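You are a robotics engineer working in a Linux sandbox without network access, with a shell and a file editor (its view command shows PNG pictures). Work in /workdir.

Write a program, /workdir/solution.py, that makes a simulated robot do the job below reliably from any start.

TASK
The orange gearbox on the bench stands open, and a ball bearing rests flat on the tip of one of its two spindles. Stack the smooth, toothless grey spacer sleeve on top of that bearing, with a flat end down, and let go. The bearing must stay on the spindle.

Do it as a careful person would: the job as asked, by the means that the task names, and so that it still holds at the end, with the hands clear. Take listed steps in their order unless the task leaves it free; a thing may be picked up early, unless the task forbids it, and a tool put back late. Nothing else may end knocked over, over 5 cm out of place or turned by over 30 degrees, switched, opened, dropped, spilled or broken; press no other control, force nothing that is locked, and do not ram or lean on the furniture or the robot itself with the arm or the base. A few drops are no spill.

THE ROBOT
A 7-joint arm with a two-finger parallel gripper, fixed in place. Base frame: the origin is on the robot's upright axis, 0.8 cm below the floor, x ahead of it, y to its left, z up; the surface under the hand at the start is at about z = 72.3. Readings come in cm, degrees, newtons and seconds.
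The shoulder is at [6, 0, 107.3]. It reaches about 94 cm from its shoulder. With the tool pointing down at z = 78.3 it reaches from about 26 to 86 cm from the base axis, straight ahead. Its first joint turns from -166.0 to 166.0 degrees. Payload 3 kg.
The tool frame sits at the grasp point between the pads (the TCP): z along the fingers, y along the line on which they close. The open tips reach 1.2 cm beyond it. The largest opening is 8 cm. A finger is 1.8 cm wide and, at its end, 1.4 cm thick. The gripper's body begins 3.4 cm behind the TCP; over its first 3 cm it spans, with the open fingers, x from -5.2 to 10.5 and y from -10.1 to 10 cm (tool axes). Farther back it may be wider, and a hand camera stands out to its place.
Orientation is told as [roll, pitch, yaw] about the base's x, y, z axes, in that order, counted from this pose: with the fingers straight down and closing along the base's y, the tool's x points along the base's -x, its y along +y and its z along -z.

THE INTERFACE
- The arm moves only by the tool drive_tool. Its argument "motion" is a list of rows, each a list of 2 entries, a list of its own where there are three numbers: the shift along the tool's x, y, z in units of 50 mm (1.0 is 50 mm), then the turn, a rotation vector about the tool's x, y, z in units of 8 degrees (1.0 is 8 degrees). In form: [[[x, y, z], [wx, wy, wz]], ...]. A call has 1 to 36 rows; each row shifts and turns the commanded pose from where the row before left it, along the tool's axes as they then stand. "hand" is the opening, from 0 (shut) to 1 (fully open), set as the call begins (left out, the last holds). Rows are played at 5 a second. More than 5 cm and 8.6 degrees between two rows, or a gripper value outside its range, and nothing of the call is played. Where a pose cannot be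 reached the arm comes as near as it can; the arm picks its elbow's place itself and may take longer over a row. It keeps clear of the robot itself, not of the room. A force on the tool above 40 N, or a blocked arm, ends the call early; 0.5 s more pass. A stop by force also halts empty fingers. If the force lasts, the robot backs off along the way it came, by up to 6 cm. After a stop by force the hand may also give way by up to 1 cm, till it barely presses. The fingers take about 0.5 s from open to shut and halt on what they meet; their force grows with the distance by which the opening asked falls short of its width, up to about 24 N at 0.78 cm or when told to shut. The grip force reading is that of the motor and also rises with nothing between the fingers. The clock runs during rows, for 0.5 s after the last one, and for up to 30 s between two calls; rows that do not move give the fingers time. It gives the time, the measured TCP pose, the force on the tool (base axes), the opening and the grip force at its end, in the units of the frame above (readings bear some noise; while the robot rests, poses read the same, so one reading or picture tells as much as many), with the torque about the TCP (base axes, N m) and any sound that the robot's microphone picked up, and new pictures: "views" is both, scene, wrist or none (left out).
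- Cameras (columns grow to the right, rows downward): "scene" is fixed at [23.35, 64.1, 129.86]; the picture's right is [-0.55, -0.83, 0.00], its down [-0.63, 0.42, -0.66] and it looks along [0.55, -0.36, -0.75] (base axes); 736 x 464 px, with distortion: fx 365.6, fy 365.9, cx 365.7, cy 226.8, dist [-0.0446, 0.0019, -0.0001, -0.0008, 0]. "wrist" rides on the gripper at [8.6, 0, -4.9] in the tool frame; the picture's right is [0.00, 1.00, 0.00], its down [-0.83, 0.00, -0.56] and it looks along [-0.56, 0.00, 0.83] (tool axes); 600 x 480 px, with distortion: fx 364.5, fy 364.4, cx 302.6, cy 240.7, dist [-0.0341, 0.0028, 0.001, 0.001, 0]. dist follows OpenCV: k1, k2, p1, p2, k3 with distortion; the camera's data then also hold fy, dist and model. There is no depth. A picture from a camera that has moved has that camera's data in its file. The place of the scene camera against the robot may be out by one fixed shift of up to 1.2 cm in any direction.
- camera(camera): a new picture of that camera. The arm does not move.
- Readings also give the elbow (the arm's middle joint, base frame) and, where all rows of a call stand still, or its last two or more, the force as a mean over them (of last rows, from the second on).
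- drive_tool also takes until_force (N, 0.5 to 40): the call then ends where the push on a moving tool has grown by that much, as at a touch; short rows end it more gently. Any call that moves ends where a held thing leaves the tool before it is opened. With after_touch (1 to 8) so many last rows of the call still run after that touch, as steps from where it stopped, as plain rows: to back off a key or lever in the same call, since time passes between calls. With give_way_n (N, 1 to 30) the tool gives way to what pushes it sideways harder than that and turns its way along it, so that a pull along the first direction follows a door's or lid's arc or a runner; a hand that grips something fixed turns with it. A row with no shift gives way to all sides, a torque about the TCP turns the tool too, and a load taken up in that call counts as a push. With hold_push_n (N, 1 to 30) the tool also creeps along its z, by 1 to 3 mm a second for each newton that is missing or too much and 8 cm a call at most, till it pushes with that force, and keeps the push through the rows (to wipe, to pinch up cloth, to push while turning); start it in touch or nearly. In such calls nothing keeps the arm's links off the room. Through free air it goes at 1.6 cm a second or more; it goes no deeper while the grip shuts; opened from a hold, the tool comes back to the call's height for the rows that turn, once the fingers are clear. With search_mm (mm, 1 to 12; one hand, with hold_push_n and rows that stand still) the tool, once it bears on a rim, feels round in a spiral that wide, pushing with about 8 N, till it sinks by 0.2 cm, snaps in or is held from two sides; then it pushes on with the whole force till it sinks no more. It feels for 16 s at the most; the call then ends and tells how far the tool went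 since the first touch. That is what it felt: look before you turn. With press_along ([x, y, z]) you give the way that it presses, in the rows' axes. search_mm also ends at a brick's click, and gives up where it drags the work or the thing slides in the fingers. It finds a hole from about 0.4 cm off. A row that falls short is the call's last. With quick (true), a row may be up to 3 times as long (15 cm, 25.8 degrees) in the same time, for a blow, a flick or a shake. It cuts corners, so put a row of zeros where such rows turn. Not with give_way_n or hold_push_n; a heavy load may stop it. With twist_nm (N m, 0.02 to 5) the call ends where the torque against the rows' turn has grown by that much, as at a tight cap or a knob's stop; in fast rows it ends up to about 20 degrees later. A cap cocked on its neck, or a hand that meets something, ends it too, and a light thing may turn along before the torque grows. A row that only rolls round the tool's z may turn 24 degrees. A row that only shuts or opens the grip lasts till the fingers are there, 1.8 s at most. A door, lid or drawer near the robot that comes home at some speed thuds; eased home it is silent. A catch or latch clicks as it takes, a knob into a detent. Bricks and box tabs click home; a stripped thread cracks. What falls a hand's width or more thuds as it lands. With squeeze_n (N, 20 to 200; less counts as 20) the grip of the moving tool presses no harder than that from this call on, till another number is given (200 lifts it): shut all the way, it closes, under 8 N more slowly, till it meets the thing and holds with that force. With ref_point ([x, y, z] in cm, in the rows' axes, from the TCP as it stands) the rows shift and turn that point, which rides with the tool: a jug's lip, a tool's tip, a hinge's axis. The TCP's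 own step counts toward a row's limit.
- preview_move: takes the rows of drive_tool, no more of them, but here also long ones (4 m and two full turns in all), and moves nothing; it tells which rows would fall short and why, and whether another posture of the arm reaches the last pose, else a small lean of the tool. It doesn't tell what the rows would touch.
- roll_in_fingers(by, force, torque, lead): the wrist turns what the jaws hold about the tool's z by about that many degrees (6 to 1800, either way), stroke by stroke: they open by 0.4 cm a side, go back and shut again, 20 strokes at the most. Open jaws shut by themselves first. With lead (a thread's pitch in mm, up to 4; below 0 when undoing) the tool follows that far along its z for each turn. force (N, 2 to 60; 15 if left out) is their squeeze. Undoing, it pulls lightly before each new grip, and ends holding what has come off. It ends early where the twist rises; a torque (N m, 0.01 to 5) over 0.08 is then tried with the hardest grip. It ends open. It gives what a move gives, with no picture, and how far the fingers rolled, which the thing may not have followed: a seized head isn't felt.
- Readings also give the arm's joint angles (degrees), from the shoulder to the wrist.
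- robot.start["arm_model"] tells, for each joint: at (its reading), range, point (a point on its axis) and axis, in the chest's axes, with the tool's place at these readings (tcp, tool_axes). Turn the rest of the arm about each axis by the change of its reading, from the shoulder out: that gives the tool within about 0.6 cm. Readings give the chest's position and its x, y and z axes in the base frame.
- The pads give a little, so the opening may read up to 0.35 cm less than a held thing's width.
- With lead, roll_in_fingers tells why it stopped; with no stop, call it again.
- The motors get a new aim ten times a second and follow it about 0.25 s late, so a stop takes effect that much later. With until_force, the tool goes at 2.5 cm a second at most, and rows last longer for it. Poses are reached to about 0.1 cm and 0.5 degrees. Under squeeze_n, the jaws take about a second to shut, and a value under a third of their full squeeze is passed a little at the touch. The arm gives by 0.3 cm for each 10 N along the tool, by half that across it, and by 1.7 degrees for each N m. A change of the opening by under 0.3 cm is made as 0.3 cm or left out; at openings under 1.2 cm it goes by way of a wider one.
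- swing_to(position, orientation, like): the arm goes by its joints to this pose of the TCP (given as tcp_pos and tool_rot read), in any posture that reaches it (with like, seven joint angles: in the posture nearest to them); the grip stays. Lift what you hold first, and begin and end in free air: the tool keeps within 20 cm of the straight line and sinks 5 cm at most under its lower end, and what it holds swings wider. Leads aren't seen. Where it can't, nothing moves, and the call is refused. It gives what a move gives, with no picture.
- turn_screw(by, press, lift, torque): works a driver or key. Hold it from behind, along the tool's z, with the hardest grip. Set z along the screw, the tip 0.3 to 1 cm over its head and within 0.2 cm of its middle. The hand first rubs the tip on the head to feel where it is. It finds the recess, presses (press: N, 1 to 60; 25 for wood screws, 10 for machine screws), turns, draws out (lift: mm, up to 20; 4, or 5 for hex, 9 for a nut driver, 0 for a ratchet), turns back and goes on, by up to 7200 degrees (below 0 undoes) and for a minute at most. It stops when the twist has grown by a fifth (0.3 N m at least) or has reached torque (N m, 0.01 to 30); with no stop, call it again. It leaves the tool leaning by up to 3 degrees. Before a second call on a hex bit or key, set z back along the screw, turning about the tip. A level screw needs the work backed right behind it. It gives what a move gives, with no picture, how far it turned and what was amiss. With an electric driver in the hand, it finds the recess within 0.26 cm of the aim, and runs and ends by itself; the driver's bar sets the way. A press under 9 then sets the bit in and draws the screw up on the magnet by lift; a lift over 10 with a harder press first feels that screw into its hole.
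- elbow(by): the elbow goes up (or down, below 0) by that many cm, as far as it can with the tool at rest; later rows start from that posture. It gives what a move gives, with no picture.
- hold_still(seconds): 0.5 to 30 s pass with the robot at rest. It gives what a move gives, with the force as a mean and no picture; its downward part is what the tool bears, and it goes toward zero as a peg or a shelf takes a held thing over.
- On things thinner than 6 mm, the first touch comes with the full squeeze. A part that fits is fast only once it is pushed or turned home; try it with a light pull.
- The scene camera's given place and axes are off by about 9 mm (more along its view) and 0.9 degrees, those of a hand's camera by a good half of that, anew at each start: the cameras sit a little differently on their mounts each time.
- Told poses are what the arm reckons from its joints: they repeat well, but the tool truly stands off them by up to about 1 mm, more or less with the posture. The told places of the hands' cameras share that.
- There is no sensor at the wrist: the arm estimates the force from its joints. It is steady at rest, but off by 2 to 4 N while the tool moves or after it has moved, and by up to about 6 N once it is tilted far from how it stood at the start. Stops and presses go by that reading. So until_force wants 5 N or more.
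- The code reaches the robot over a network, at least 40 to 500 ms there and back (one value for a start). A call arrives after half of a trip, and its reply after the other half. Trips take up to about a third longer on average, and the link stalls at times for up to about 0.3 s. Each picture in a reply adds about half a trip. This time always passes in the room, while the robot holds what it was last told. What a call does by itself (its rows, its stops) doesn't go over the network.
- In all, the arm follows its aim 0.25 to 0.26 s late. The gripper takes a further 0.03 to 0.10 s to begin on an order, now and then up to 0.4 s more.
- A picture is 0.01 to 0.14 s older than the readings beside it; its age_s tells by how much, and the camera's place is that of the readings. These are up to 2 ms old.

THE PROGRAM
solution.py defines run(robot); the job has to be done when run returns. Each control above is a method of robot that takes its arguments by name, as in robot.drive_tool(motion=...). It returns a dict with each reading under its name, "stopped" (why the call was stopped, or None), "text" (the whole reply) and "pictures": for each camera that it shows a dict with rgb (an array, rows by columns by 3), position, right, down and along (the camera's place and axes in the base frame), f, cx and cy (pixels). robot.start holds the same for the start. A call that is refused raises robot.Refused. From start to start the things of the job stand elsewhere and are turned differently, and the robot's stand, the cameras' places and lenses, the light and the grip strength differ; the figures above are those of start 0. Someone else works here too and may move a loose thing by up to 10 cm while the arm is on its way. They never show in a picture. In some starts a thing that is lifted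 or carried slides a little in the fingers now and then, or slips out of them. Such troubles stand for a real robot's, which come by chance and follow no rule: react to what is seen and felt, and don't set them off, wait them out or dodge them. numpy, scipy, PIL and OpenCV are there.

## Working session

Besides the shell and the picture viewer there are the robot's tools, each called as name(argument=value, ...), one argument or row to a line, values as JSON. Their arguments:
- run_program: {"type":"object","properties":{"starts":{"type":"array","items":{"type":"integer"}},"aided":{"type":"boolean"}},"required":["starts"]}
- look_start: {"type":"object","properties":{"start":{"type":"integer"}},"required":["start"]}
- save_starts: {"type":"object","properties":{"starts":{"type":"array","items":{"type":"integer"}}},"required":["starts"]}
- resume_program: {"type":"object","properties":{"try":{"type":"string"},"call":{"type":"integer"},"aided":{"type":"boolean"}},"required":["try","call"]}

Start 0 reads:
clock: 0.0
tcp_pos: [38.46, 40.65, 104.9]
tool_rot: [-0.1, 0.0, -0.1]
force: [0.0, 0.0, 0.0]
wrist_torque: [0.0, 0.0, 0.0]
finger_gap: 8.01
gripper_force: 0.0
joint angles: [50.9, -3.3, 0.5, 125.8, 0.0, 57.5, 51.5]
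elbow: [10.0, 5.01, 139.3]
chest position: [0.0, 0.01, 107.3]
chest axes: [[1.0, 0.0001, 0.0], [-0.0001, 1.0, 0.0], [0.0, 0.0, 1.0]]
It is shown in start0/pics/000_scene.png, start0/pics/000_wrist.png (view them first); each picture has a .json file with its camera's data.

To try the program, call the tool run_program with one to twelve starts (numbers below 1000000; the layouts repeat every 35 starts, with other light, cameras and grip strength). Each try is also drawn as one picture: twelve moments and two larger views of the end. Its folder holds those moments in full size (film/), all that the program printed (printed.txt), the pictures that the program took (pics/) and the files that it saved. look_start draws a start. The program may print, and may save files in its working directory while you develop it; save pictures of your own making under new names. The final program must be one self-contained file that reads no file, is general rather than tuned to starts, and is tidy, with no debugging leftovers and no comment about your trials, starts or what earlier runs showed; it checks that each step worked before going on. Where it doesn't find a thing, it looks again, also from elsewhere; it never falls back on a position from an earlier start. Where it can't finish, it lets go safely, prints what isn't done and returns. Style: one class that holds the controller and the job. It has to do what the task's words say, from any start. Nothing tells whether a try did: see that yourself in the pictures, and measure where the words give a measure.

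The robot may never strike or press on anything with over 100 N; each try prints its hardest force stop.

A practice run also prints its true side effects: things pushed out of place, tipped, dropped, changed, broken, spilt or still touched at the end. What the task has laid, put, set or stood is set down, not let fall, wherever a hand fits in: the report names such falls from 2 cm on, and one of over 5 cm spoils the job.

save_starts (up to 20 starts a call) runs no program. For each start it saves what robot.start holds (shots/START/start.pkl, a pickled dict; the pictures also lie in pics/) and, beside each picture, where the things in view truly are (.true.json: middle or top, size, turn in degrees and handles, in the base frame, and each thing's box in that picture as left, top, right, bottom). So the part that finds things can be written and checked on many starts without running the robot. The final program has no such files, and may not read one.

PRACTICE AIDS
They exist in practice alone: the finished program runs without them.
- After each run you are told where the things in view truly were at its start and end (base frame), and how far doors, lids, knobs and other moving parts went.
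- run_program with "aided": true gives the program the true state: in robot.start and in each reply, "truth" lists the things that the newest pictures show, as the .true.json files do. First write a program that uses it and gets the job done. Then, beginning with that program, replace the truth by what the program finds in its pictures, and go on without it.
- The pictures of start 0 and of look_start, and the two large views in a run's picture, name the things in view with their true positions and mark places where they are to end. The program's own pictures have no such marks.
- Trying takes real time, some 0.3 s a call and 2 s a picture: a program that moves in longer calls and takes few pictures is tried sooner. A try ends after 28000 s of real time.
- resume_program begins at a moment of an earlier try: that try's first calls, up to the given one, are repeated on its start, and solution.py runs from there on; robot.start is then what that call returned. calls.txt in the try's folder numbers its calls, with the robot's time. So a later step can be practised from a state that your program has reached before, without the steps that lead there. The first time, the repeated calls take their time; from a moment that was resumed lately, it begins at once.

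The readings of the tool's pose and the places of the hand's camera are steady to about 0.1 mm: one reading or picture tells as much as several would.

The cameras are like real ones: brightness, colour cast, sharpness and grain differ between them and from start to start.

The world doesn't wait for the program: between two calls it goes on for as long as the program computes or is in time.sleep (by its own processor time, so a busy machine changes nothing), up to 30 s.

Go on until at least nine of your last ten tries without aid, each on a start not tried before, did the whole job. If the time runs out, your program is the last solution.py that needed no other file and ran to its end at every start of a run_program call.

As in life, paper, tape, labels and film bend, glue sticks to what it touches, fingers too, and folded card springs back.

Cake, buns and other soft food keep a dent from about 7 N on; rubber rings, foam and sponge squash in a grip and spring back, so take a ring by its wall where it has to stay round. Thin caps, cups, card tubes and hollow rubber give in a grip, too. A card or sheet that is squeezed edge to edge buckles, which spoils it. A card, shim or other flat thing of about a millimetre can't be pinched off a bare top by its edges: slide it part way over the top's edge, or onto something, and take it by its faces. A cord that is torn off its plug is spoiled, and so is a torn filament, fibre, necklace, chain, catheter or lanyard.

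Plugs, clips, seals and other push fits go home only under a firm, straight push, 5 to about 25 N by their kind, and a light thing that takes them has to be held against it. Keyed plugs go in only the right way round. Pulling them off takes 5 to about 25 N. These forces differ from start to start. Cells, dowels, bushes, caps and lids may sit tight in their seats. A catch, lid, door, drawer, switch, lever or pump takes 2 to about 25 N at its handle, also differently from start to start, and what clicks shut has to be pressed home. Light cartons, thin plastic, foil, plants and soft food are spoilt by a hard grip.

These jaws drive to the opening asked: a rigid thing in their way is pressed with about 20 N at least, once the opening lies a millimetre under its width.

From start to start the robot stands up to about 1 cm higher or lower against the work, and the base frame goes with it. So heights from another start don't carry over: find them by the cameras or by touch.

```bash
cd /workdir; ls -laR . | head -50; cat start0/pics/*.json; nproc; python3 -c "import cv2,scipy,numpy,sys;print(cv2.__version__,scipy.__version__,numpy.__version__,sys.version)"
```

```text
.:
total 16
drwxr-xr-x  4 agent agent 4096 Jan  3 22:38 .
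drwxr-xr-x 22 root  root  4096 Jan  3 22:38 ..
drwxr-xr-x  2 agent agent 4096 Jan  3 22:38 pics
drwxr-xr-x  3 agent agent 4096 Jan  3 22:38 start0

./pics:
total 8
drwxr-xr-x 2 agent agent 4096 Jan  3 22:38 .
drwxr-xr-x 4 agent agent 4096 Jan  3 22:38 ..

./start0:
total 12
drwxr-xr-x 3 agent agent 4096 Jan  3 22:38 .
drwxr-xr-x 4 agent agent 4096 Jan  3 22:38 ..
drwxr-xr-x 2 agent agent 4096 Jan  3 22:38 pics

./start0/pics:
total 896
drwxr-xr-x 2 agent agent   4096 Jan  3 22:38 .
drwxr-xr-x 3 agent agent   4096 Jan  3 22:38 ..
-rw-r--r-- 1 agent agent    274 Jan  1  1970 000_scene.json
-rw-r--r-- 1 agent agent 489661 Jan  1  1970 000_scene.png
-rw-r--r-- 1 agent agent    270 Jan  1  1970 000_wrist.json
-rw-r--r-- 1 agent agent 408374 Jan  1  1970 000_wrist.png
{"position": [23.35, 64.1, 129.86], "right": [-0.5548, -0.832, 0.0], "down": [-0.6269, 0.4181, -0.6574], "along": [0.547, -0.3648, -0.7535], "f": 365.6, "cx": 365.7, "cy": 226.8, "fy": 365.9, "dist": [-0.0446, 0.0019, -0.0001, -0.0008, 0], "model": "radial", "age_s": 0.042}{"position": [29.83, 40.63, 109.77], "right": [0.0017, 1.0, -0.0007], "down": [0.8267, -0.001, 0.5626], "along": [0.5626, -0.0015, -0.8267], "f": 364.5, "cx": 302.6, "cy": 240.7, "fy": 364.4, "dist": [-0.0341, 0.0028, 0.001, 0.001, 0], "model": "radial", "age_s": 0.034}2
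4.12.0 1.16.1 2.3.5 3.13.15 (main, Aug  5 2026, 12:25:43) [GCC 15.3.0]
```

View /workdir/start0/pics/000_scene.png

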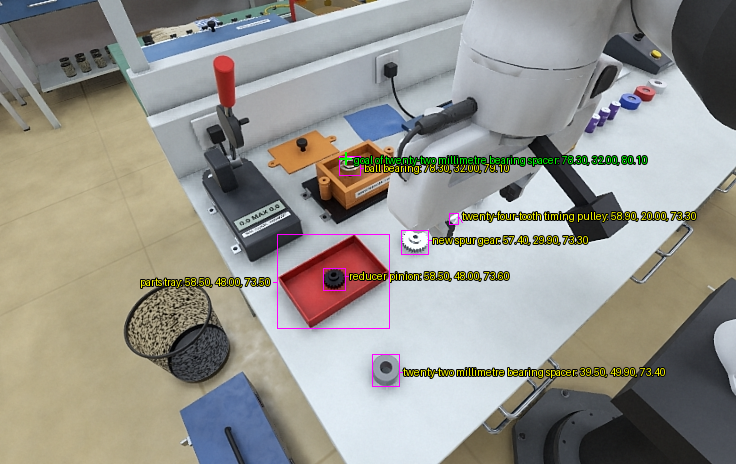

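View /workdir/start0/pics/000_wrist.png

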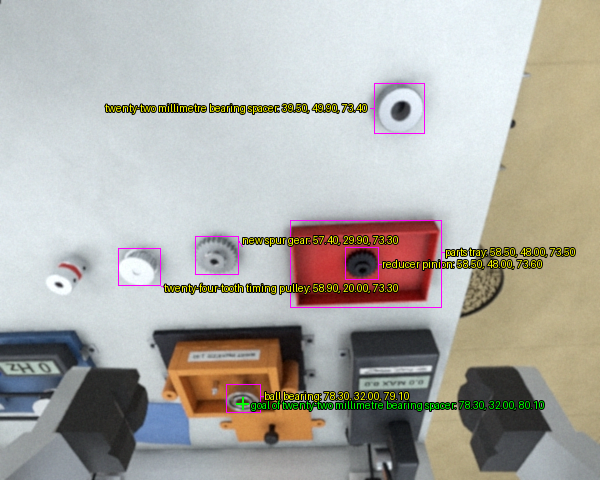

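save_starts(
  starts=[0,1,2,3,4,5,6,7,8,9,10,11,12,13,14,15,16,17,18,19],
)

```text
shots/0: start.pkl, pics/000_scene.true.json, pics/000_wrist.true.json
shots/1: start.pkl, pics/000_scene.true.json, pics/000_wrist.true.json
shots/2: start.pkl, pics/000_scene.true.json, pics/000_wrist.true.json
shots/3: start.pkl, pics/000_scene.true.json, pics/000_wrist.true.json
shots/4: start.pkl, pics/000_scene.true.json, pics/000_wrist.true.json
shots/5: start.pkl, pics/000_scene.true.json, pics/000_wrist.true.json
shots/6: start.pkl, pics/000_scene.true.json, pics/000_wrist.true.json
shots/7: start.pkl, pics/000_scene.true.json, pics/000_wrist.true.json
shots/8: start.pkl, pics/000_scene.true.json, pics/000_wrist.true.json
shots/9: start.pkl, pics/000_scene.true.json, pics/000_wrist.true.json
shots/10: start.pkl, pics/000_scene.true.json, pics/000_wrist.true.json
shots/11: start.pkl, pics/000_scene.true.json, pics/000_wrist.true.json
shots/12: start.pkl, pics/000_scene.true.json, pics/000_wrist.true.json
shots/13: start.pkl, pics/000_scene.true.json, pics/000_wrist.true.json
shots/14: start.pkl, pics/000_scene.true.json, pics/000_wrist.true.json
shots/15: start.pkl, pics/000_scene.true.json, pics/000_wrist.true.json
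shots/16: start.pkl, pics/000_scene.true.json, pics/000_wrist.true.json
shots/17: start.pkl, pics/000_scene.true.json, pics/000_wrist.true.json
shots/18: start.pkl, pics/000_scene.true.json, pics/000_wrist.true.json
shots/19: start.pkl, pics/000_scene.true.json, pics/000_wrist.true.json
```

```bash
cd /workdir; ls -R shots/0; cat shots/0/pics/*.true.json; python3 -c "
import pickle
d=pickle.load(open('shots/0/start.pkl','rb'))
for k,v in d.items():
    if k!='pictures': print(k,repr(v))
for k,v in d['pictures'].items():
    print(k,{a:(b if a!='rgb' else b.shape) for a,b in v.items()})
"
```

```text
shots/0:
pics
start.pkl

shots/0/pics:
000_scene.json
000_scene.png
000_scene.true.json
000_wrist.json
000_wrist.png
000_wrist.true.json
{"time_s": 0.0, "things": [{"name": "twenty-two millimetre bearing spacer", "centre": [39.5, 49.9, 73.4], "size": [4.2, 4.1, 2.2], "yaw": -179.0, "tilt": 0, "foot_top_z": [72.3, 74.5], "box": [372, 354, 399, 386]}, {"name": "ball bearing", "centre": [78.3, 32.0, 79.1], "size": [4.7, 4.6, 1.4], "yaw": -177.0, "tilt": 0, "foot_top_z": [78.4, 79.8], "box": [339, 156, 360, 175]}, {"name": "reducer pinion", "centre": [58.5, 48.0, 73.6], "size": [4.0, 4.0, 2.0], "yaw": -177.0, "tilt": 0, "foot_top_z": [72.6, 74.6], "box": [323, 268, 345, 290]}, {"name": "parts tray", "centre": [58.5, 48.0, 73.5], "size": [17.0, 11.0, 2.5], "yaw": -87.0, "tilt": 0, "foot_top_z": [72.3, 74.8], "box": [277, 234, 389, 328]}, {"name": "new spur gear", "centre": [57.4, 29.9, 73.3], "size": [5.2, 5.2, 2.0], "yaw": -177.0, "tilt": 0, "foot_top_z": [72.3, 74.3], "box": [401, 230, 428, 254]}, {"name": "twenty-four-tooth timing pulley", "centre": [58.9, 20.0, 73.3], "size": [4.4, 4.3, 2.0], "yaw": -177.0, "tilt": 0, "foot_top_z": [72.3, 74.3], "box": [449, 213, 458, 224]}]}{"time_s":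 0.0, "things": [{"name": "twenty-two millimetre bearing spacer", "centre": [39.5, 49.9, 73.4], "size": [4.2, 4.1, 2.2], "yaw": -179.0, "tilt": 0, "foot_top_z": [72.3, 74.5], "box": [374, 83, 424, 133]}, {"name": "ball bearing", "centre": [78.3, 32.0, 79.1], "size": [4.7, 4.6, 1.4], "yaw": -177.0, "tilt": 0, "foot_top_z": [78.4, 79.8], "box": [226, 384, 260, 412]}, {"name": "reducer pinion", "centre": [58.5, 48.0, 73.6], "size": [4.0, 4.0, 2.0], "yaw": -177.0, "tilt": 0, "foot_top_z": [72.6, 74.6], "box": [345, 247, 378, 279]}, {"name": "parts tray", "centre": [58.5, 48.0, 73.5], "size": [17.0, 11.0, 2.5], "yaw": -87.0, "tilt": 0, "foot_top_z": [72.3, 74.8], "box": [290, 220, 441, 307]}, {"name": "new spur gear", "centre": [57.4, 29.9, 73.3], "size": [5.2, 5.2, 2.0], "yaw": -177.0, "tilt": 0, "foot_top_z": [72.3, 74.3], "box": [195, 236, 238, 274]}, {"name": "twenty-four-tooth timing pulley", "centre": [58.9, 20.0, 73.3], "size": [4.4, 4.3, 2.0], "yaw": -177.0, "tilt": 0, "foot_top_z": [72.3, 74.3], "box": [118, 248, 160, 285]}]}stopped None
text 'clock: 0.0\ntcp_pos: [38.46, 40.65, 104.9]\ntool_rot: [-0.1, 0.0, -0.1]\nforce: [0.0, 0.0, 0.0]\nwrist_torque: [0.0, 0.0, 0.0]\nfinger_gap: 8.01\ngripper_force: 0.0\njoint angles: [50.9, -3.3, 0.5, 125.8, 0.0, 57.5, 51.5]\nelbow: [10.0, 5.01, 139.3]\nchest position: [0.0, 0.01, 107.3]\nchest axes: [[1.0, 0.0001, 0.0], [-0.0001, 1.0, 0.0], [0.0, 0.0, 1.0]]'
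clock 0.0
tcp_pos [38.46, 40.65, 104.9]
tool_rot [-0.1, 0.0, -0.1]
force [0.0, 0.0, 0.0]
wrist_torque [0.0, 0.0, 0.0]
finger_gap 8.01
gripper_force 0.0
joint angles [50.9, -3.3, 0.5, 125.8, 0.0, 57.5, 51.5]
elbow [10.0, 5.01, 139.3]
chest position [0.0, 0.01, 107.3]
chest axes [[1.0, 0.0001, 0.0], [-0.0001, 1.0, 0.0], [0.0, 0.0, 1.0]]
arm_model {'at': [50.93, -3.3, 0.47, 125.85, -0.03, 57.49, 51.49], 'range': [[-164.0, 164.0], [-99.0, 99.0], [-164.0, 164.0], [6.0, 174.0], [-164.0, 164.0], [-33.0, 179.0], [-209.0, 119.0]], 'point': [[6.0, 0.0, 0.0], [6.0, 0.0, 0.0], [4.85, -1.41, 31.55], [9.99, 5.03, 32.02], [32.96, 33.79, 18.32], [32.96, 33.79, 18.32], [38.46, 40.65, 7.61]], 'axis': [[0.0, 0.0, 1.0], [-0.7764, 0.6303, 0.0], [-0.0362, -0.0446, 0.9983], [-0.7815, 0.6239, -0.0005], [0.5261, 0.6586, -0.538], [-0.7817, 0.6237, -0.001], [0.0004, -0.0011, -1.0]], 'slides': [False, False, False, False, False, False, False], 'tcp': [38.46, 40.64, -2.39], 'tool_axes': [[-1.0, 0.0013, -0.0004], [0.0013, 1.0, -0.0011], [0.0004, -0.0011, -1.0]]}
scene {'position': array([ 23.35,  64.1 , 129.86]), 'right': array([-0.5548, -0.832 ,  0.    ]), 'down': array([-0.6269,  0.4181, -0.6574]), 'along': array([ 0.547 , -0.3648, -0.7535]), 'f': 365.6, 'cx': 365.7, 'cy': 226.8, 'fy': 365.9, 'dist': array([-0.0446,  0.0019, -0.0001, -0.0008,  0.    ]), 'model': 'radial', 'age_s': 0.042, 'rgb': (464, 736, 3)}
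wrist {'position': array([ 29.83,  40.63, 109.77]), 'right': array([ 1.7e-03,  1.0e+00, -7.0e-04]), 'down': array([ 0.8267, -0.001 ,  0.5626]), 'along': array([ 0.5626, -0.0015, -0.8267]), 'f': 364.5, 'cx': 302.6, 'cy': 240.7, 'fy': 364.4, 'dist': array([-0.0341,  0.0028,  0.001 ,  0.001 ,  0.    ]), 'model': 'radial', 'age_s': 0.034, 'rgb': (480, 600, 3)}
```

save_starts(
  starts=[20,21,22,23,24,25,26,27,28,29,30,31,32,33,34],
)

```text
shots/20: start.pkl, pics/000_scene.true.json, pics/000_wrist.true.json
shots/21: start.pkl, pics/000_scene.true.json, pics/000_wrist.true.json
shots/22: start.pkl, pics/000_scene.true.json, pics/000_wrist.true.json
shots/23: start.pkl, pics/000_scene.true.json, pics/000_wrist.true.json
shots/24: start.pkl, pics/000_scene.true.json, pics/000_wrist.true.json
shots/25: start.pkl, pics/000_scene.true.json, pics/000_wrist.true.json
shots/26: start.pkl, pics/000_scene.true.json, pics/000_wrist.true.json
shots/27: start.pkl, pics/000_scene.true.json, pics/000_wrist.true.json
shots/28: start.pkl, pics/000_scene.true.json, pics/000_wrist.true.json
shots/29: start.pkl, pics/000_scene.true.json, pics/000_wrist.true.json
shots/30: start.pkl, pics/000_scene.true.json, pics/000_wrist.true.json
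shots/31: start.pkl, pics/000_scene.true.json, pics/000_wrist.true.json
shots/32: start.pkl, pics/000_scene.true.json, pics/000_wrist.true.json
shots/33: start.pkl, pics/000_scene.true.json, pics/000_wrist.true.json
shots/34: start.pkl, pics/000_scene.true.json, pics/000_wrist.true.json
```

```bash
cd /workdir; cat > tt.py <<'E'
import pickle,json,os
for s in range(35):
    if not os.path.exists(f'shots/{s}'): continue
    d=pickle.load(open(f'shots/{s}/start.pkl','rb'))
    T={}
    for c in ['scene','wrist']:
        for t in json.load(open(f'shots/{s}/pics/000_{c}.true.json'))['things']:
            T.setdefault(t['name'],t).setdefault('seen',[]).append(c[0])
    print(s,d['tcp_pos'],d['tool_rot'],d['pictures']['scene']['position'], d['chest position'])
    for n,t in T.items(): print('    ',n,t['centre'],t['size'],t['yaw'],t['tilt'],t['foot_top_z'],''.join(t['seen']))
E
python3 tt.py
```

```text
0 [38.46, 40.65, 104.9] [-0.1, 0.0, -0.1] [ 23.35  64.1  129.86] [0.0, 0.01, 107.3]
     twenty-two millimetre bearing spacer [39.5, 49.9, 73.4] [4.2, 4.1, 2.2] -179.0 0 [72.3, 74.5] sw
     ball bearing [78.3, 32.0, 79.1] [4.7, 4.6, 1.4] -177.0 0 [78.4, 79.8] sw
     reducer pinion [58.5, 48.0, 73.6] [4.0, 4.0, 2.0] -177.0 0 [72.6, 74.6] sw
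     parts tray [58.5, 48.0, 73.5] [17.0, 11.0, 2.5] -87.0 0 [72.3, 74.8] sw
     new spur gear [57.4, 29.9, 73.3] [5.2, 5.2, 2.0] -177.0 0 [72.3, 74.3] sw
     twenty-four-tooth timing pulley [58.9, 20.0, 73.3] [4.4, 4.3, 2.0] -177.0 0 [72.3, 74.3] sw
1 [29.47, 35.28, 98.46] [0.0, 0.0, 0.0] [  6.19  49.09 129.92] [0.01, 0.01, 107.3]
     twenty-two millimetre bearing spacer [31.6, 51.5, 73.6] [4.2, 4.1, 2.2] 29.0 0 [72.4, 74.7] sw
     ball bearing [77.1, 36.5, 79.2] [4.7, 4.6, 1.4] 175.0 0 [78.5, 79.9] sw
     reducer pinion [39.6, 37.7, 73.7] [4.0, 4.0, 2.0] 175.0 0 [72.7, 74.7] sw
     parts tray [39.6, 37.7, 73.7] [17.0, 11.0, 2.5] -95.0 0 [72.4, 74.9] sw
     new spur gear [35.9, 20.0, 73.4] [5.2, 5.2, 2.0] 175.0 0 [72.4, 74.4] sw
     twenty-four-tooth timing pulley [36.0, 9.9, 73.4] [4.4, 4.3, 2.0] 175.0 0 [72.4, 74.4] swTraceback (most recent call last):
  File "/workdir/tt.py", line 10, in <module>
    for n,t in T.items(): print('    ',n,t['centre'],t['size'],t['yaw'],t['tilt'],t['foot_top_z'],''.join(t['seen']))
                                                     ~^^^^^^^^
KeyError: 'size'
```

```bash
cd /workdir; cat > tt.py <<'E'
import pickle,json,os
names={}
for s in range(35):
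    if not os.path.exists(f'shots/{s}'): continue
    d=pickle.load(open(f'shots/{s}/start.pkl','rb'))
    T={}
    for c in ['scene','wrist']:
        for t in json.load(open(f'shots/{s}/pics/000_{c}.true.json'))['things']:
            T.setdefault(t['name'],t).setdefault('seen',[]).append(c[0])
    print(s,d['tcp_pos'],d['tool_rot'],d['pictures']['scene']['position'])
    for n,t in T.items():
        names.setdefault(n,[]).append(t)
        if 'bearing' in n: print('    ',n[-12:],t['centre'],t.get('size'),t['yaw'],t['tilt'],t['foot_top_z'],''.join(t['seen']))
for n in names: print(n,len(names[n]),names[n][0])
E
python3 tt.py
cat > mont.py <<'E'
import cv2,numpy as np,sys
def mont(ims,cols,out,sc=1):
    ims=[cv2.resize(i,None,fx=sc,fy=sc,interpolation=cv2.INTER_AREA if sc<1 else cv2.INTER_CUBIC) for i in ims]
    h=max(i.shape[0] for i in ims);w=max(i.shape[1] for i in ims)
    rows=(len(ims)+cols-1)//cols
    M=np.zeros((h*rows,w*cols,3),np.uint8)
    for k,i in enumerate(ims): M[k//cols*h:k//cols*h+i.shape[0],k%cols*w:k%cols*w+i.shape[1]]=i
    cv2.imwrite(out,M)
if __name__=='__main__':
  for c in ['scene','wrist']:
    for b in range(4):
        ims=[]
        for s in range(b*9,min(35,b*9+9)):
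            i=cv2.imread(f'shots/{s}/pics/000_{c}.png');cv2.putText(i,str(s),(5,25),0,0.8,(0,0,255),2);ims.append(i)
        mont(ims,3,f'/tmp/{c}{b}.png',0.85)
E
python3 mont.py
```

```text
0 [38.46, 40.65, 104.9] [-0.1, 0.0, -0.1] [ 23.35  64.1  129.86]
     aring spacer [39.5, 49.9, 73.4] [4.2, 4.1, 2.2] -179.0 0 [72.3, 74.5] sw
     ball bearing [78.3, 32.0, 79.1] [4.7, 4.6, 1.4] -177.0 0 [78.4, 79.8] sw
1 [29.47, 35.28, 98.46] [0.0, 0.0, 0.0] [  6.19  49.09 129.92]
     aring spacer [31.6, 51.5, 73.6] [4.2, 4.1, 2.2] 29.0 0 [72.4, 74.7] sw
     ball bearing [77.1, 36.5, 79.2] [4.7, 4.6, 1.4] 175.0 0 [78.5, 79.9] sw
2 [37.53, 30.73, 99.98] [0.0, 0.0, 0.0] [  5.9   51.12 145.  ]
     aring spacer [39.8, 23.1, 72.7] [4.2, 4.1, 2.2] -100.0 0 [71.6, 73.8] sw
     ball bearing [74.0, 52.0, 78.4] [4.7, 4.6, 1.4] -175.0 0 [77.7, 79.1] sw
3 [36.49, 15.91, 102.25] [0.0, 0.0, -0.1] [  4.65 -48.03 130.3 ]
     aring spacer [40.3, 1.7, 73.4] [4.2, 4.1, 2.2] -101.0 0 [72.3, 74.5] sw
     ball bearing [77.3, 29.7, 79.1] [4.7, 4.6, 1.4] 178.0 0 [78.4, 79.8] sw
4 [42.99, 22.5, 98.41] [0.0, 0.0, 0.0] [  6.34  63.69 145.69]
     aring spacer [27.3, 30.8, 73.0] [4.2, 4.1, 2.2] 3.0 0 [71.9, 74.1] sw
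     ball bearing [71.7, 55.2, 78.7] [4.7, 4.6, 1.4] -173.0 0 [78.0, 79.4] sw
5 [9.41, 36.52, 100.37] [-0.1, 0.0, 0.0] [ 40.46 -47.86 146.22]
     aring spacer [36.9, 42.3, 73.0] [4.2, 4.1, 2.2] 67.0 0 [71.9, 74.1] sw
     ball bearing [74.1, 21.4, 78.7] [4.7, 4.6, 1.4] 174.0 0 [78.0, 79.4] sw
6 [38.07, 36.61, 100.14] [0.0, -0.1, -0.3] [  6.81 -64.47 145.61]
     aring spacer [34.1, 18.2, 72.9] [4.2, 4.1, 2.2] 113.0 0 [71.8, 74.0] sw
     ball bearing [69.8, 32.7, 78.6] [4.7, 4.6, 1.4] -178.0 0 [77.9, 79.3] sw
7 [45.53, 9.51, 100.97] [0.0, 0.0, 0.0] [ 22.36  48.52 128.14]
     aring spacer [32.1, 12.3, 71.8] [4.2, 4.1, 2.2] -132.0 0 [70.6, 72.9] sw
     ball bearing [75.7, 39.9, 77.4] [4.7, 4.6, 1.4] -179.0 0 [76.7, 78.1] sw
8 [49.37, 26.01, 107.05] [0.0, 0.0, 0.1] [ 23.74 -48.53 146.45]
     aring spacer [49.9, 32.8, 73.1] [4.2, 4.1, 2.2] 34.0 0 [72.0, 74.2] sw
     ball bearing [23.6, 75.9, 78.8] [4.7, 4.6, 1.4] -90.0 0 [78.1, 79.5] sw
9 [44.78, 11.59, 99.58] [-0.1, 0.1, 0.3] [  6.37  63.92 145.88]
     aring spacer [46.6, 36.9, 73.3] [4.2, 4.1, 2.2] 38.0 0 [72.2, 74.4] sw
     ball bearing [79.6, 43.7, 79.0] [4.7, 4.6, 1.4] 177.0 0 [78.3, 79.7] sw
10 [43.28, 35.28, 99.31] [0.0, 0.0, 0.0] [ 23.27  51.03 129.17]
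     aring spacer [42.7, 56.7, 72.7] [4.2, 4.1, 2.2] -86.0 0 [71.6, 73.8] sw
     ball bearing [78.1, 44.2, 78.4] [4.7, 4.6, 1.4] -176.0 0 [77.7, 79.1] sw
11 [30.71, 42.27, 99.6] [0.0, 0.0, 0.0] [  6.84  65.17 129.22]
     aring spacer [40.6, 30.0, 72.5] [4.2, 4.1, 2.2] -113.0 0 [71.4, 73.6] sw
     ball bearing [74.5, 39.7, 78.2] [4.7, 4.6, 1.4] 178.0 0 [77.5, 78.9] sw
12 [40.85, 38.31, 100.31] [0.0, -0.1, 0.0] [ 38.91 -48.93 145.81]
     aring spacer [30.7, 50.0, 73.4] [4.2, 4.1, 2.2] 46.0 0 [72.3, 74.5] sw
     ball bearing [73.7, 24.5, 79.1] [4.7, 4.6, 1.4] 175.0 0 [78.4, 79.8] sw
13 [43.46, -8.2, 98.48] [0.0, 0.1, 0.0] [ 21.88 -48.65 144.69]
     aring spacer [36.4, 12.5, 72.4] [4.2, 4.1, 2.2] -110.0 0 [71.3, 73.5] sw
     ball bearing [78.7, 31.0, 78.1] [4.7, 4.6, 1.4] 179.0 0 [77.4, 78.8] sw
14 [4.2, 51.99, 101.12] [0.2, 0.1, 0.0] [ 39.22  64.22 127.83]
     aring spacer [27.3, 47.2, 71.7] [4.2, 4.1, 2.2] -156.0 0 [70.6, 72.8] sw
     ball bearing [67.6, 54.9, 77.4] [4.7, 4.6, 1.4] -174.0 0 [76.7, 78.1] sw
15 [38.21, 40.9, 105.53] [0.0, 0.1, 0.0] [  5.92 -47.98 145.06]
     aring spacer [68.7, 14.0, 71.8] [4.2, 4.1, 2.2] -48.0 0 [70.7, 72.9] sw
     ball bearing [82.2, 25.3, 77.5] [4.7, 4.6, 1.4] 176.0 0 [76.8, 78.2] sw
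16 [34.34, 44.19, 106.37] [0.0, 0.0, 0.0] [ 21.96 -63.05 144.88]
     aring spacer [32.9, 26.7, 72.1] [4.2, 4.1, 2.2] -76.0 0 [70.9, 73.2] sw
     ball bearing [73.4, 30.5, 77.7] [4.7, 4.6, 1.4] -179.0 0 [77.0, 78.4] sw
17 [41.65, 16.8, 103.96] [0.0, 0.0, 0.0] [ 22.76  49.5  144.35]
     aring spacer [29.2, 66.2, 72.3] [4.2, 4.1, 2.2] 77.0 0 [71.2, 73.4] sw
     ball bearing [68.1, 41.6, 78.0] [4.7, 4.6, 1.4] -175.0 0 [77.3, 78.7] sw
18 [39.89, 25.16, 104.5] [0.2, 0.0, -0.1] [  4.82  63.51 145.56]
     aring spacer [35.8, 22.6, 73.2] [4.2, 4.1, 2.2] 26.0 0 [72.1, 74.3] sw
     ball bearing [76.1, 34.1, 78.9] [4.7, 4.6, 1.4] 176.0 0 [78.2, 79.6] sw
19 [24.76, 34.3, 102.0] [0.0, 0.0, 0.0] [  6.04  49.69 129.03]
     aring spacer [43.2, 58.2, 72.9] [4.2, 4.1, 2.2] -77.0 0 [71.8, 74.0] sw
     ball bearing [72.1, 36.9, 78.6] [4.7, 4.6, 1.4] -178.0 0 [77.9, 79.3] sw
20 [38.31, 29.76, 101.46] [0.0, 0.1, 0.0] [  6.28  50.17 145.8 ]
     aring spacer [49.6, 33.9, 73.6] [4.2, 4.1, 2.2] 125.0 0 [72.5, 74.7] sw
     ball bearing [80.5, 38.9, 79.3] [4.7, 4.6, 1.4] 179.0 0 [78.6, 80.0] sw
21 [38.65, 28.25, 107.5] [0.0, 0.0, -0.1] [ 23.32  50.04 145.3 ]
     aring spacer [36.2, 50.5, 73.0] [4.2, 4.1, 2.2] 2.0 0 [71.9, 74.1] sw
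     ball bearing [70.0, 36.4, 78.7] [4.7, 4.6, 1.4] -179.0 0 [78.0, 79.4] sw
22 [38.22, 9.3, 105.75] [-0.1, 0.0, -0.1] [  6.02 -63.7  145.63]
     aring spacer [33.1, 22.0, 73.1] [4.2, 4.1, 2.2] 40.0 0 [72.0, 74.2] sw
     ball bearing [70.8, 34.3, 78.8] [4.7, 4.6, 1.4] -175.0 0 [78.1, 79.5] sw
23 [21.88, 39.38, 104.08] [0.0, 0.0, 0.1] [  6.86  63.97 128.74]
     aring spacer [34.4, 30.4, 71.7] [4.2, 4.1, 2.2] -161.0 0 [70.6, 72.8] sw
     ball bearing [83.4, 38.7, 77.4] [4.7, 4.6, 1.4] 179.0 0 [76.7, 78.1] sw
24 [42.24, 3.46, 100.26] [0.0, 0.0, 0.0] [ 22.97  48.65 128.14]
     aring spacer [46.4, 40.7, 71.6] [4.2, 4.1, 2.2] 151.0 0 [70.5, 72.7] sw
     ball bearing [67.7, 46.4, 77.3] [4.7, 4.6, 1.4] -174.0 0 [76.6, 78.0] sw
25 [28.35, 40.51, 96.48] [0.0, 0.0, 0.0] [  6.41  50.4  128.67]
     aring spacer [26.9, 32.8, 72.3] [4.2, 4.1, 2.2] -106.0 0 [71.2, 73.4] sw
     ball bearing [-1.9, 78.8, 78.0] [4.7, 4.6, 1.4] -84.0 0 [77.3, 78.7] sw
26 [46.18, -4.66, 97.17] [0.0, -0.1, 0.1] [ 21.7  -48.61 144.15]
     aring spacer [41.9, 1.8, 71.8] [4.2, 4.1, 2.2] -178.0 0 [70.7, 72.9] sw
     ball bearing [85.0, 8.0, 77.5] [4.7, 4.6, 1.4] 174.0 0 [76.8, 78.2] sw
27 [50.87, 22.58, 106.03] [0.0, 0.1, 0.0] [  6.64  49.54 129.42]
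     aring spacer [29.0, 35.4, 72.9] [4.2, 4.1, 2.2] 151.0 0 [71.8, 74.0] sw
     ball bearing [69.7, 34.5, 78.6] [4.7, 4.6, 1.4] -178.0 0 [77.9, 79.3] sw
28 [44.96, -21.33, 106.96] [0.0, 0.0, 0.0] [  6.78 -64.31 129.65]
     aring spacer [13.2, -26.8, 72.9] [4.2, 4.1, 2.2] 131.0 0 [71.8, 74.0] sw
     ball bearing [44.1, -70.5, 78.6] [4.7, 4.6, 1.4] 93.0 0 [77.9, 79.3] sw
29 [27.59, 39.92, 100.52] [0.0, 0.0, 0.1] [  6.14  65.42 143.93]
     aring spacer [29.5, 52.0, 71.7] [4.2, 4.1, 2.2] -21.0 0 [70.6, 72.8] sw
     ball bearing [75.3, 41.5, 77.4] [4.7, 4.6, 1.4] 175.0 0 [76.7, 78.1] sw
30 [50.22, 4.89, 97.25] [0.0, 0.0, 0.0] [ 21.04 -47.81 146.12]
     aring spacer [35.2, 47.7, 72.4] [4.2, 4.1, 2.2] 71.0 0 [71.3, 73.5] sw
31 [40.55, 22.18, 99.74] [0.0, 0.0, 0.0] [ 22.94  63.24 128.56]
     aring spacer [41.5, 13.1, 71.7] [4.2, 4.1, 2.2] 83.0 0 [70.6, 72.8] sw
     ball bearing [79.9, 35.4, 77.4] [4.7, 4.6, 1.4] 174.0 0 [76.7, 78.1] sw
32 [46.65, 13.3, 100.6] [0.0, 0.0, 0.0] [  6.92  50.   128.82]
     aring spacer [32.0, 40.2, 72.0] [4.2, 4.1, 2.2] 37.0 0 [70.9, 73.1] sw
     ball bearing [71.5, 35.9, 77.7] [4.7, 4.6, 1.4] -179.0 0 [77.0, 78.4] sw
33 [27.43, 37.45, 96.53] [0.0, 0.0, 0.0] [  5.17 -47.76 129.7 ]
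     aring spacer [44.8, 13.0, 72.4] [4.2, 4.1, 2.2] -14.0 0 [71.3, 73.5] sw
     ball bearing [79.0, 35.5, 78.1] [4.7, 4.6, 1.4] 176.0 0 [77.4, 78.8] sw
34 [1.16, 38.8, 104.78] [-0.1, 0.0, 0.1] [ 20.82 -48.06 145.86]
     aring spacer [42.7, 36.2, 72.5] [4.2, 4.1, 2.2] 125.0 0 [71.4, 73.6] sw
     ball bearing [24.0, 77.8, 78.2] [4.7, 4.6, 1.4] -86.0 0 [77.5, 78.9] sw
twenty-two millimetre bearing spacer 35 {'name': 'twenty-two millimetre bearing spacer', 'centre': [39.5, 49.9, 73.4], 'size': [4.2, 4.1, 2.2], 'yaw': -179.0, 'tilt': 0, 'foot_top_z': [72.3, 74.5], 'box': [372, 354, 399, 386], 'seen': ['s', 'w']}
ball bearing 34 {'name': 'ball bearing', 'centre': [78.3, 32.0, 79.1], 'size': [4.7, 4.6, 1.4], 'yaw': -177.0, 'tilt': 0, 'foot_top_z': [78.4, 79.8], 'box': [339, 156, 360, 175], 'seen': ['s', 'w']}
reducer pinion 25 {'name': 'reducer pinion', 'centre': [58.5, 48.0, 73.6], 'size': [4.0, 4.0, 2.0], 'yaw': -177.0, 'tilt': 0, 'foot_top_z': [72.6, 74.6], 'box': [323, 268, 345, 290], 'seen': ['s', 'w']}
parts tray 25 {'name': 'parts tray', 'centre': [58.5, 48.0, 73.5], 'size': [17.0, 11.0, 2.5], 'yaw': -87.0, 'tilt': 0, 'foot_top_z': [72.3, 74.8], 'box': [277, 234, 389, 328], 'seen': ['s', 'w']}
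new spur gear 30 {'name': 'new spur gear', 'centre': [57.4, 29.9, 73.3], 'size': [5.2, 5.2, 2.0], 'yaw': -177.0, 'tilt': 0, 'foot_top_z': [72.3, 74.3], 'box': [401, 230, 428, 254], 'seen': ['s', 'w']}
twenty-four-tooth timing pulley 26 {'name': 'twenty-four-tooth timing pulley', 'centre': [58.9, 20.0, 73.3], 'size': [4.4, 4.3, 2.0], 'yaw': -177.0, 'tilt': 0, 'foot_top_z': [72.3, 74.3], 'box': [449, 213, 458, 224], 'seen': ['s', 'w']}
sockets drawer 12 {'name': 'sockets drawer', 'centre': [41.8, 38.1, 60.9], 'handles': [[22.8, 39.9, 62.9]], 'moves': 'slides', 'axis': [-1.0, 0.09, 0.0], 'now': 0.0, 'shut_open': [0.0, 33.6], 'box': [194, 263, 453, 426], 'seen': ['s', 'w']}
shaft coupling 23 {'name': 'shaft coupling', 'centre': [35.2, 1.0, 74.4], 'size': [3.2, 3.1, 4.0], 'yaw': 175.0, 'tilt': 0, 'foot_top_z': [72.4, 76.4], 'box': [449, 169, 468, 193], 'seen': ['s', 'w']}
gripper finger 9 {'name': 'gripper finger', 'centre': [56.5, 0.8, 73.6], 'size': [6.0, 2.0, 3.5], 'yaw': -81.0, 'tilt': 0, 'foot_top_z': [71.9, 75.4], 'box': [394, 221, 413, 245], 'seen': ['s', 's', 'w', 'w']}
belt pluck button 8 {'name': 'belt pluck button', 'centre': [75.1, 15.2, 74.1], 'handles': [[75.1, 15.2, 74.5]], 'moves': 'slides', 'axis': [0.0, 0.0, -1.0], 'now': -0.0, 'shut_open': [0.0, 0.4], 'box': [313, 220, 321, 228], 'seen': ['s', 'w']}
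click wrench 4 {'name': 'click wrench', 'centre': [74.5, 53.3, 95.1], 'handles': [[69.5, 53.1, 103.8]], 'moves': 'turns', 'axis': [0.04, -1.0, 0.0], 'pivot': [82.5, 53.6, 81.3], 'now': -0.0, 'shut_open': [0.0, 32.0], 'box': [53, 128, 139, 185], 'seen': ['s', 'w']}
click wrench setting dial 2 {'name': 'click wrench setting dial', 'centre': [75.6, 51.5, 93.4], 'handles': [[75.6, 50.8, 93.4]], 'moves': 'turns', 'axis': [-0.04, 1.0, 0.0], 'pivot': [75.5, 52.6, 93.4], 'now': 0.0, 'shut_open': [0.0, 120.0], 'box': [100, 157, 112, 165], 'seen': ['s', 'w']}
encoder battery 4 {'name': 'encoder battery', 'centre': [56.0, -20.9, 74.7], 'size': [2.6, 2.6, 5.0], 'yaw': -86.0, 'tilt': 0, 'foot_top_z': [72.2, 77.2], 'box': [464, 173, 475, 187], 'seen': ['s', 'w']}
screws drawer 1 {'name': 'screws drawer', 'centre': [42.8, -26.9, 59.7], 'handles': [[23.7, -26.7, 61.8]], 'moves': 'slides', 'axis': [-1.0, 0.01, 0.0], 'now': 0.0, 'shut_open': [0.0, 33.6], 'box': [380, 340, 401, 418], 'seen': ['s', 'w']}
tension carriage 2 {'name': 'tension carriage', 'centre': [77.5, -1.4, 73.8], 'moves': 'slides', 'axis': [0.1, -0.99, 0.0], 'now': 0.0, 'shut_open': [-0.4, 0.4], 'box': [284, 137, 332, 183], 'seen': ['s', 'w']}
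```

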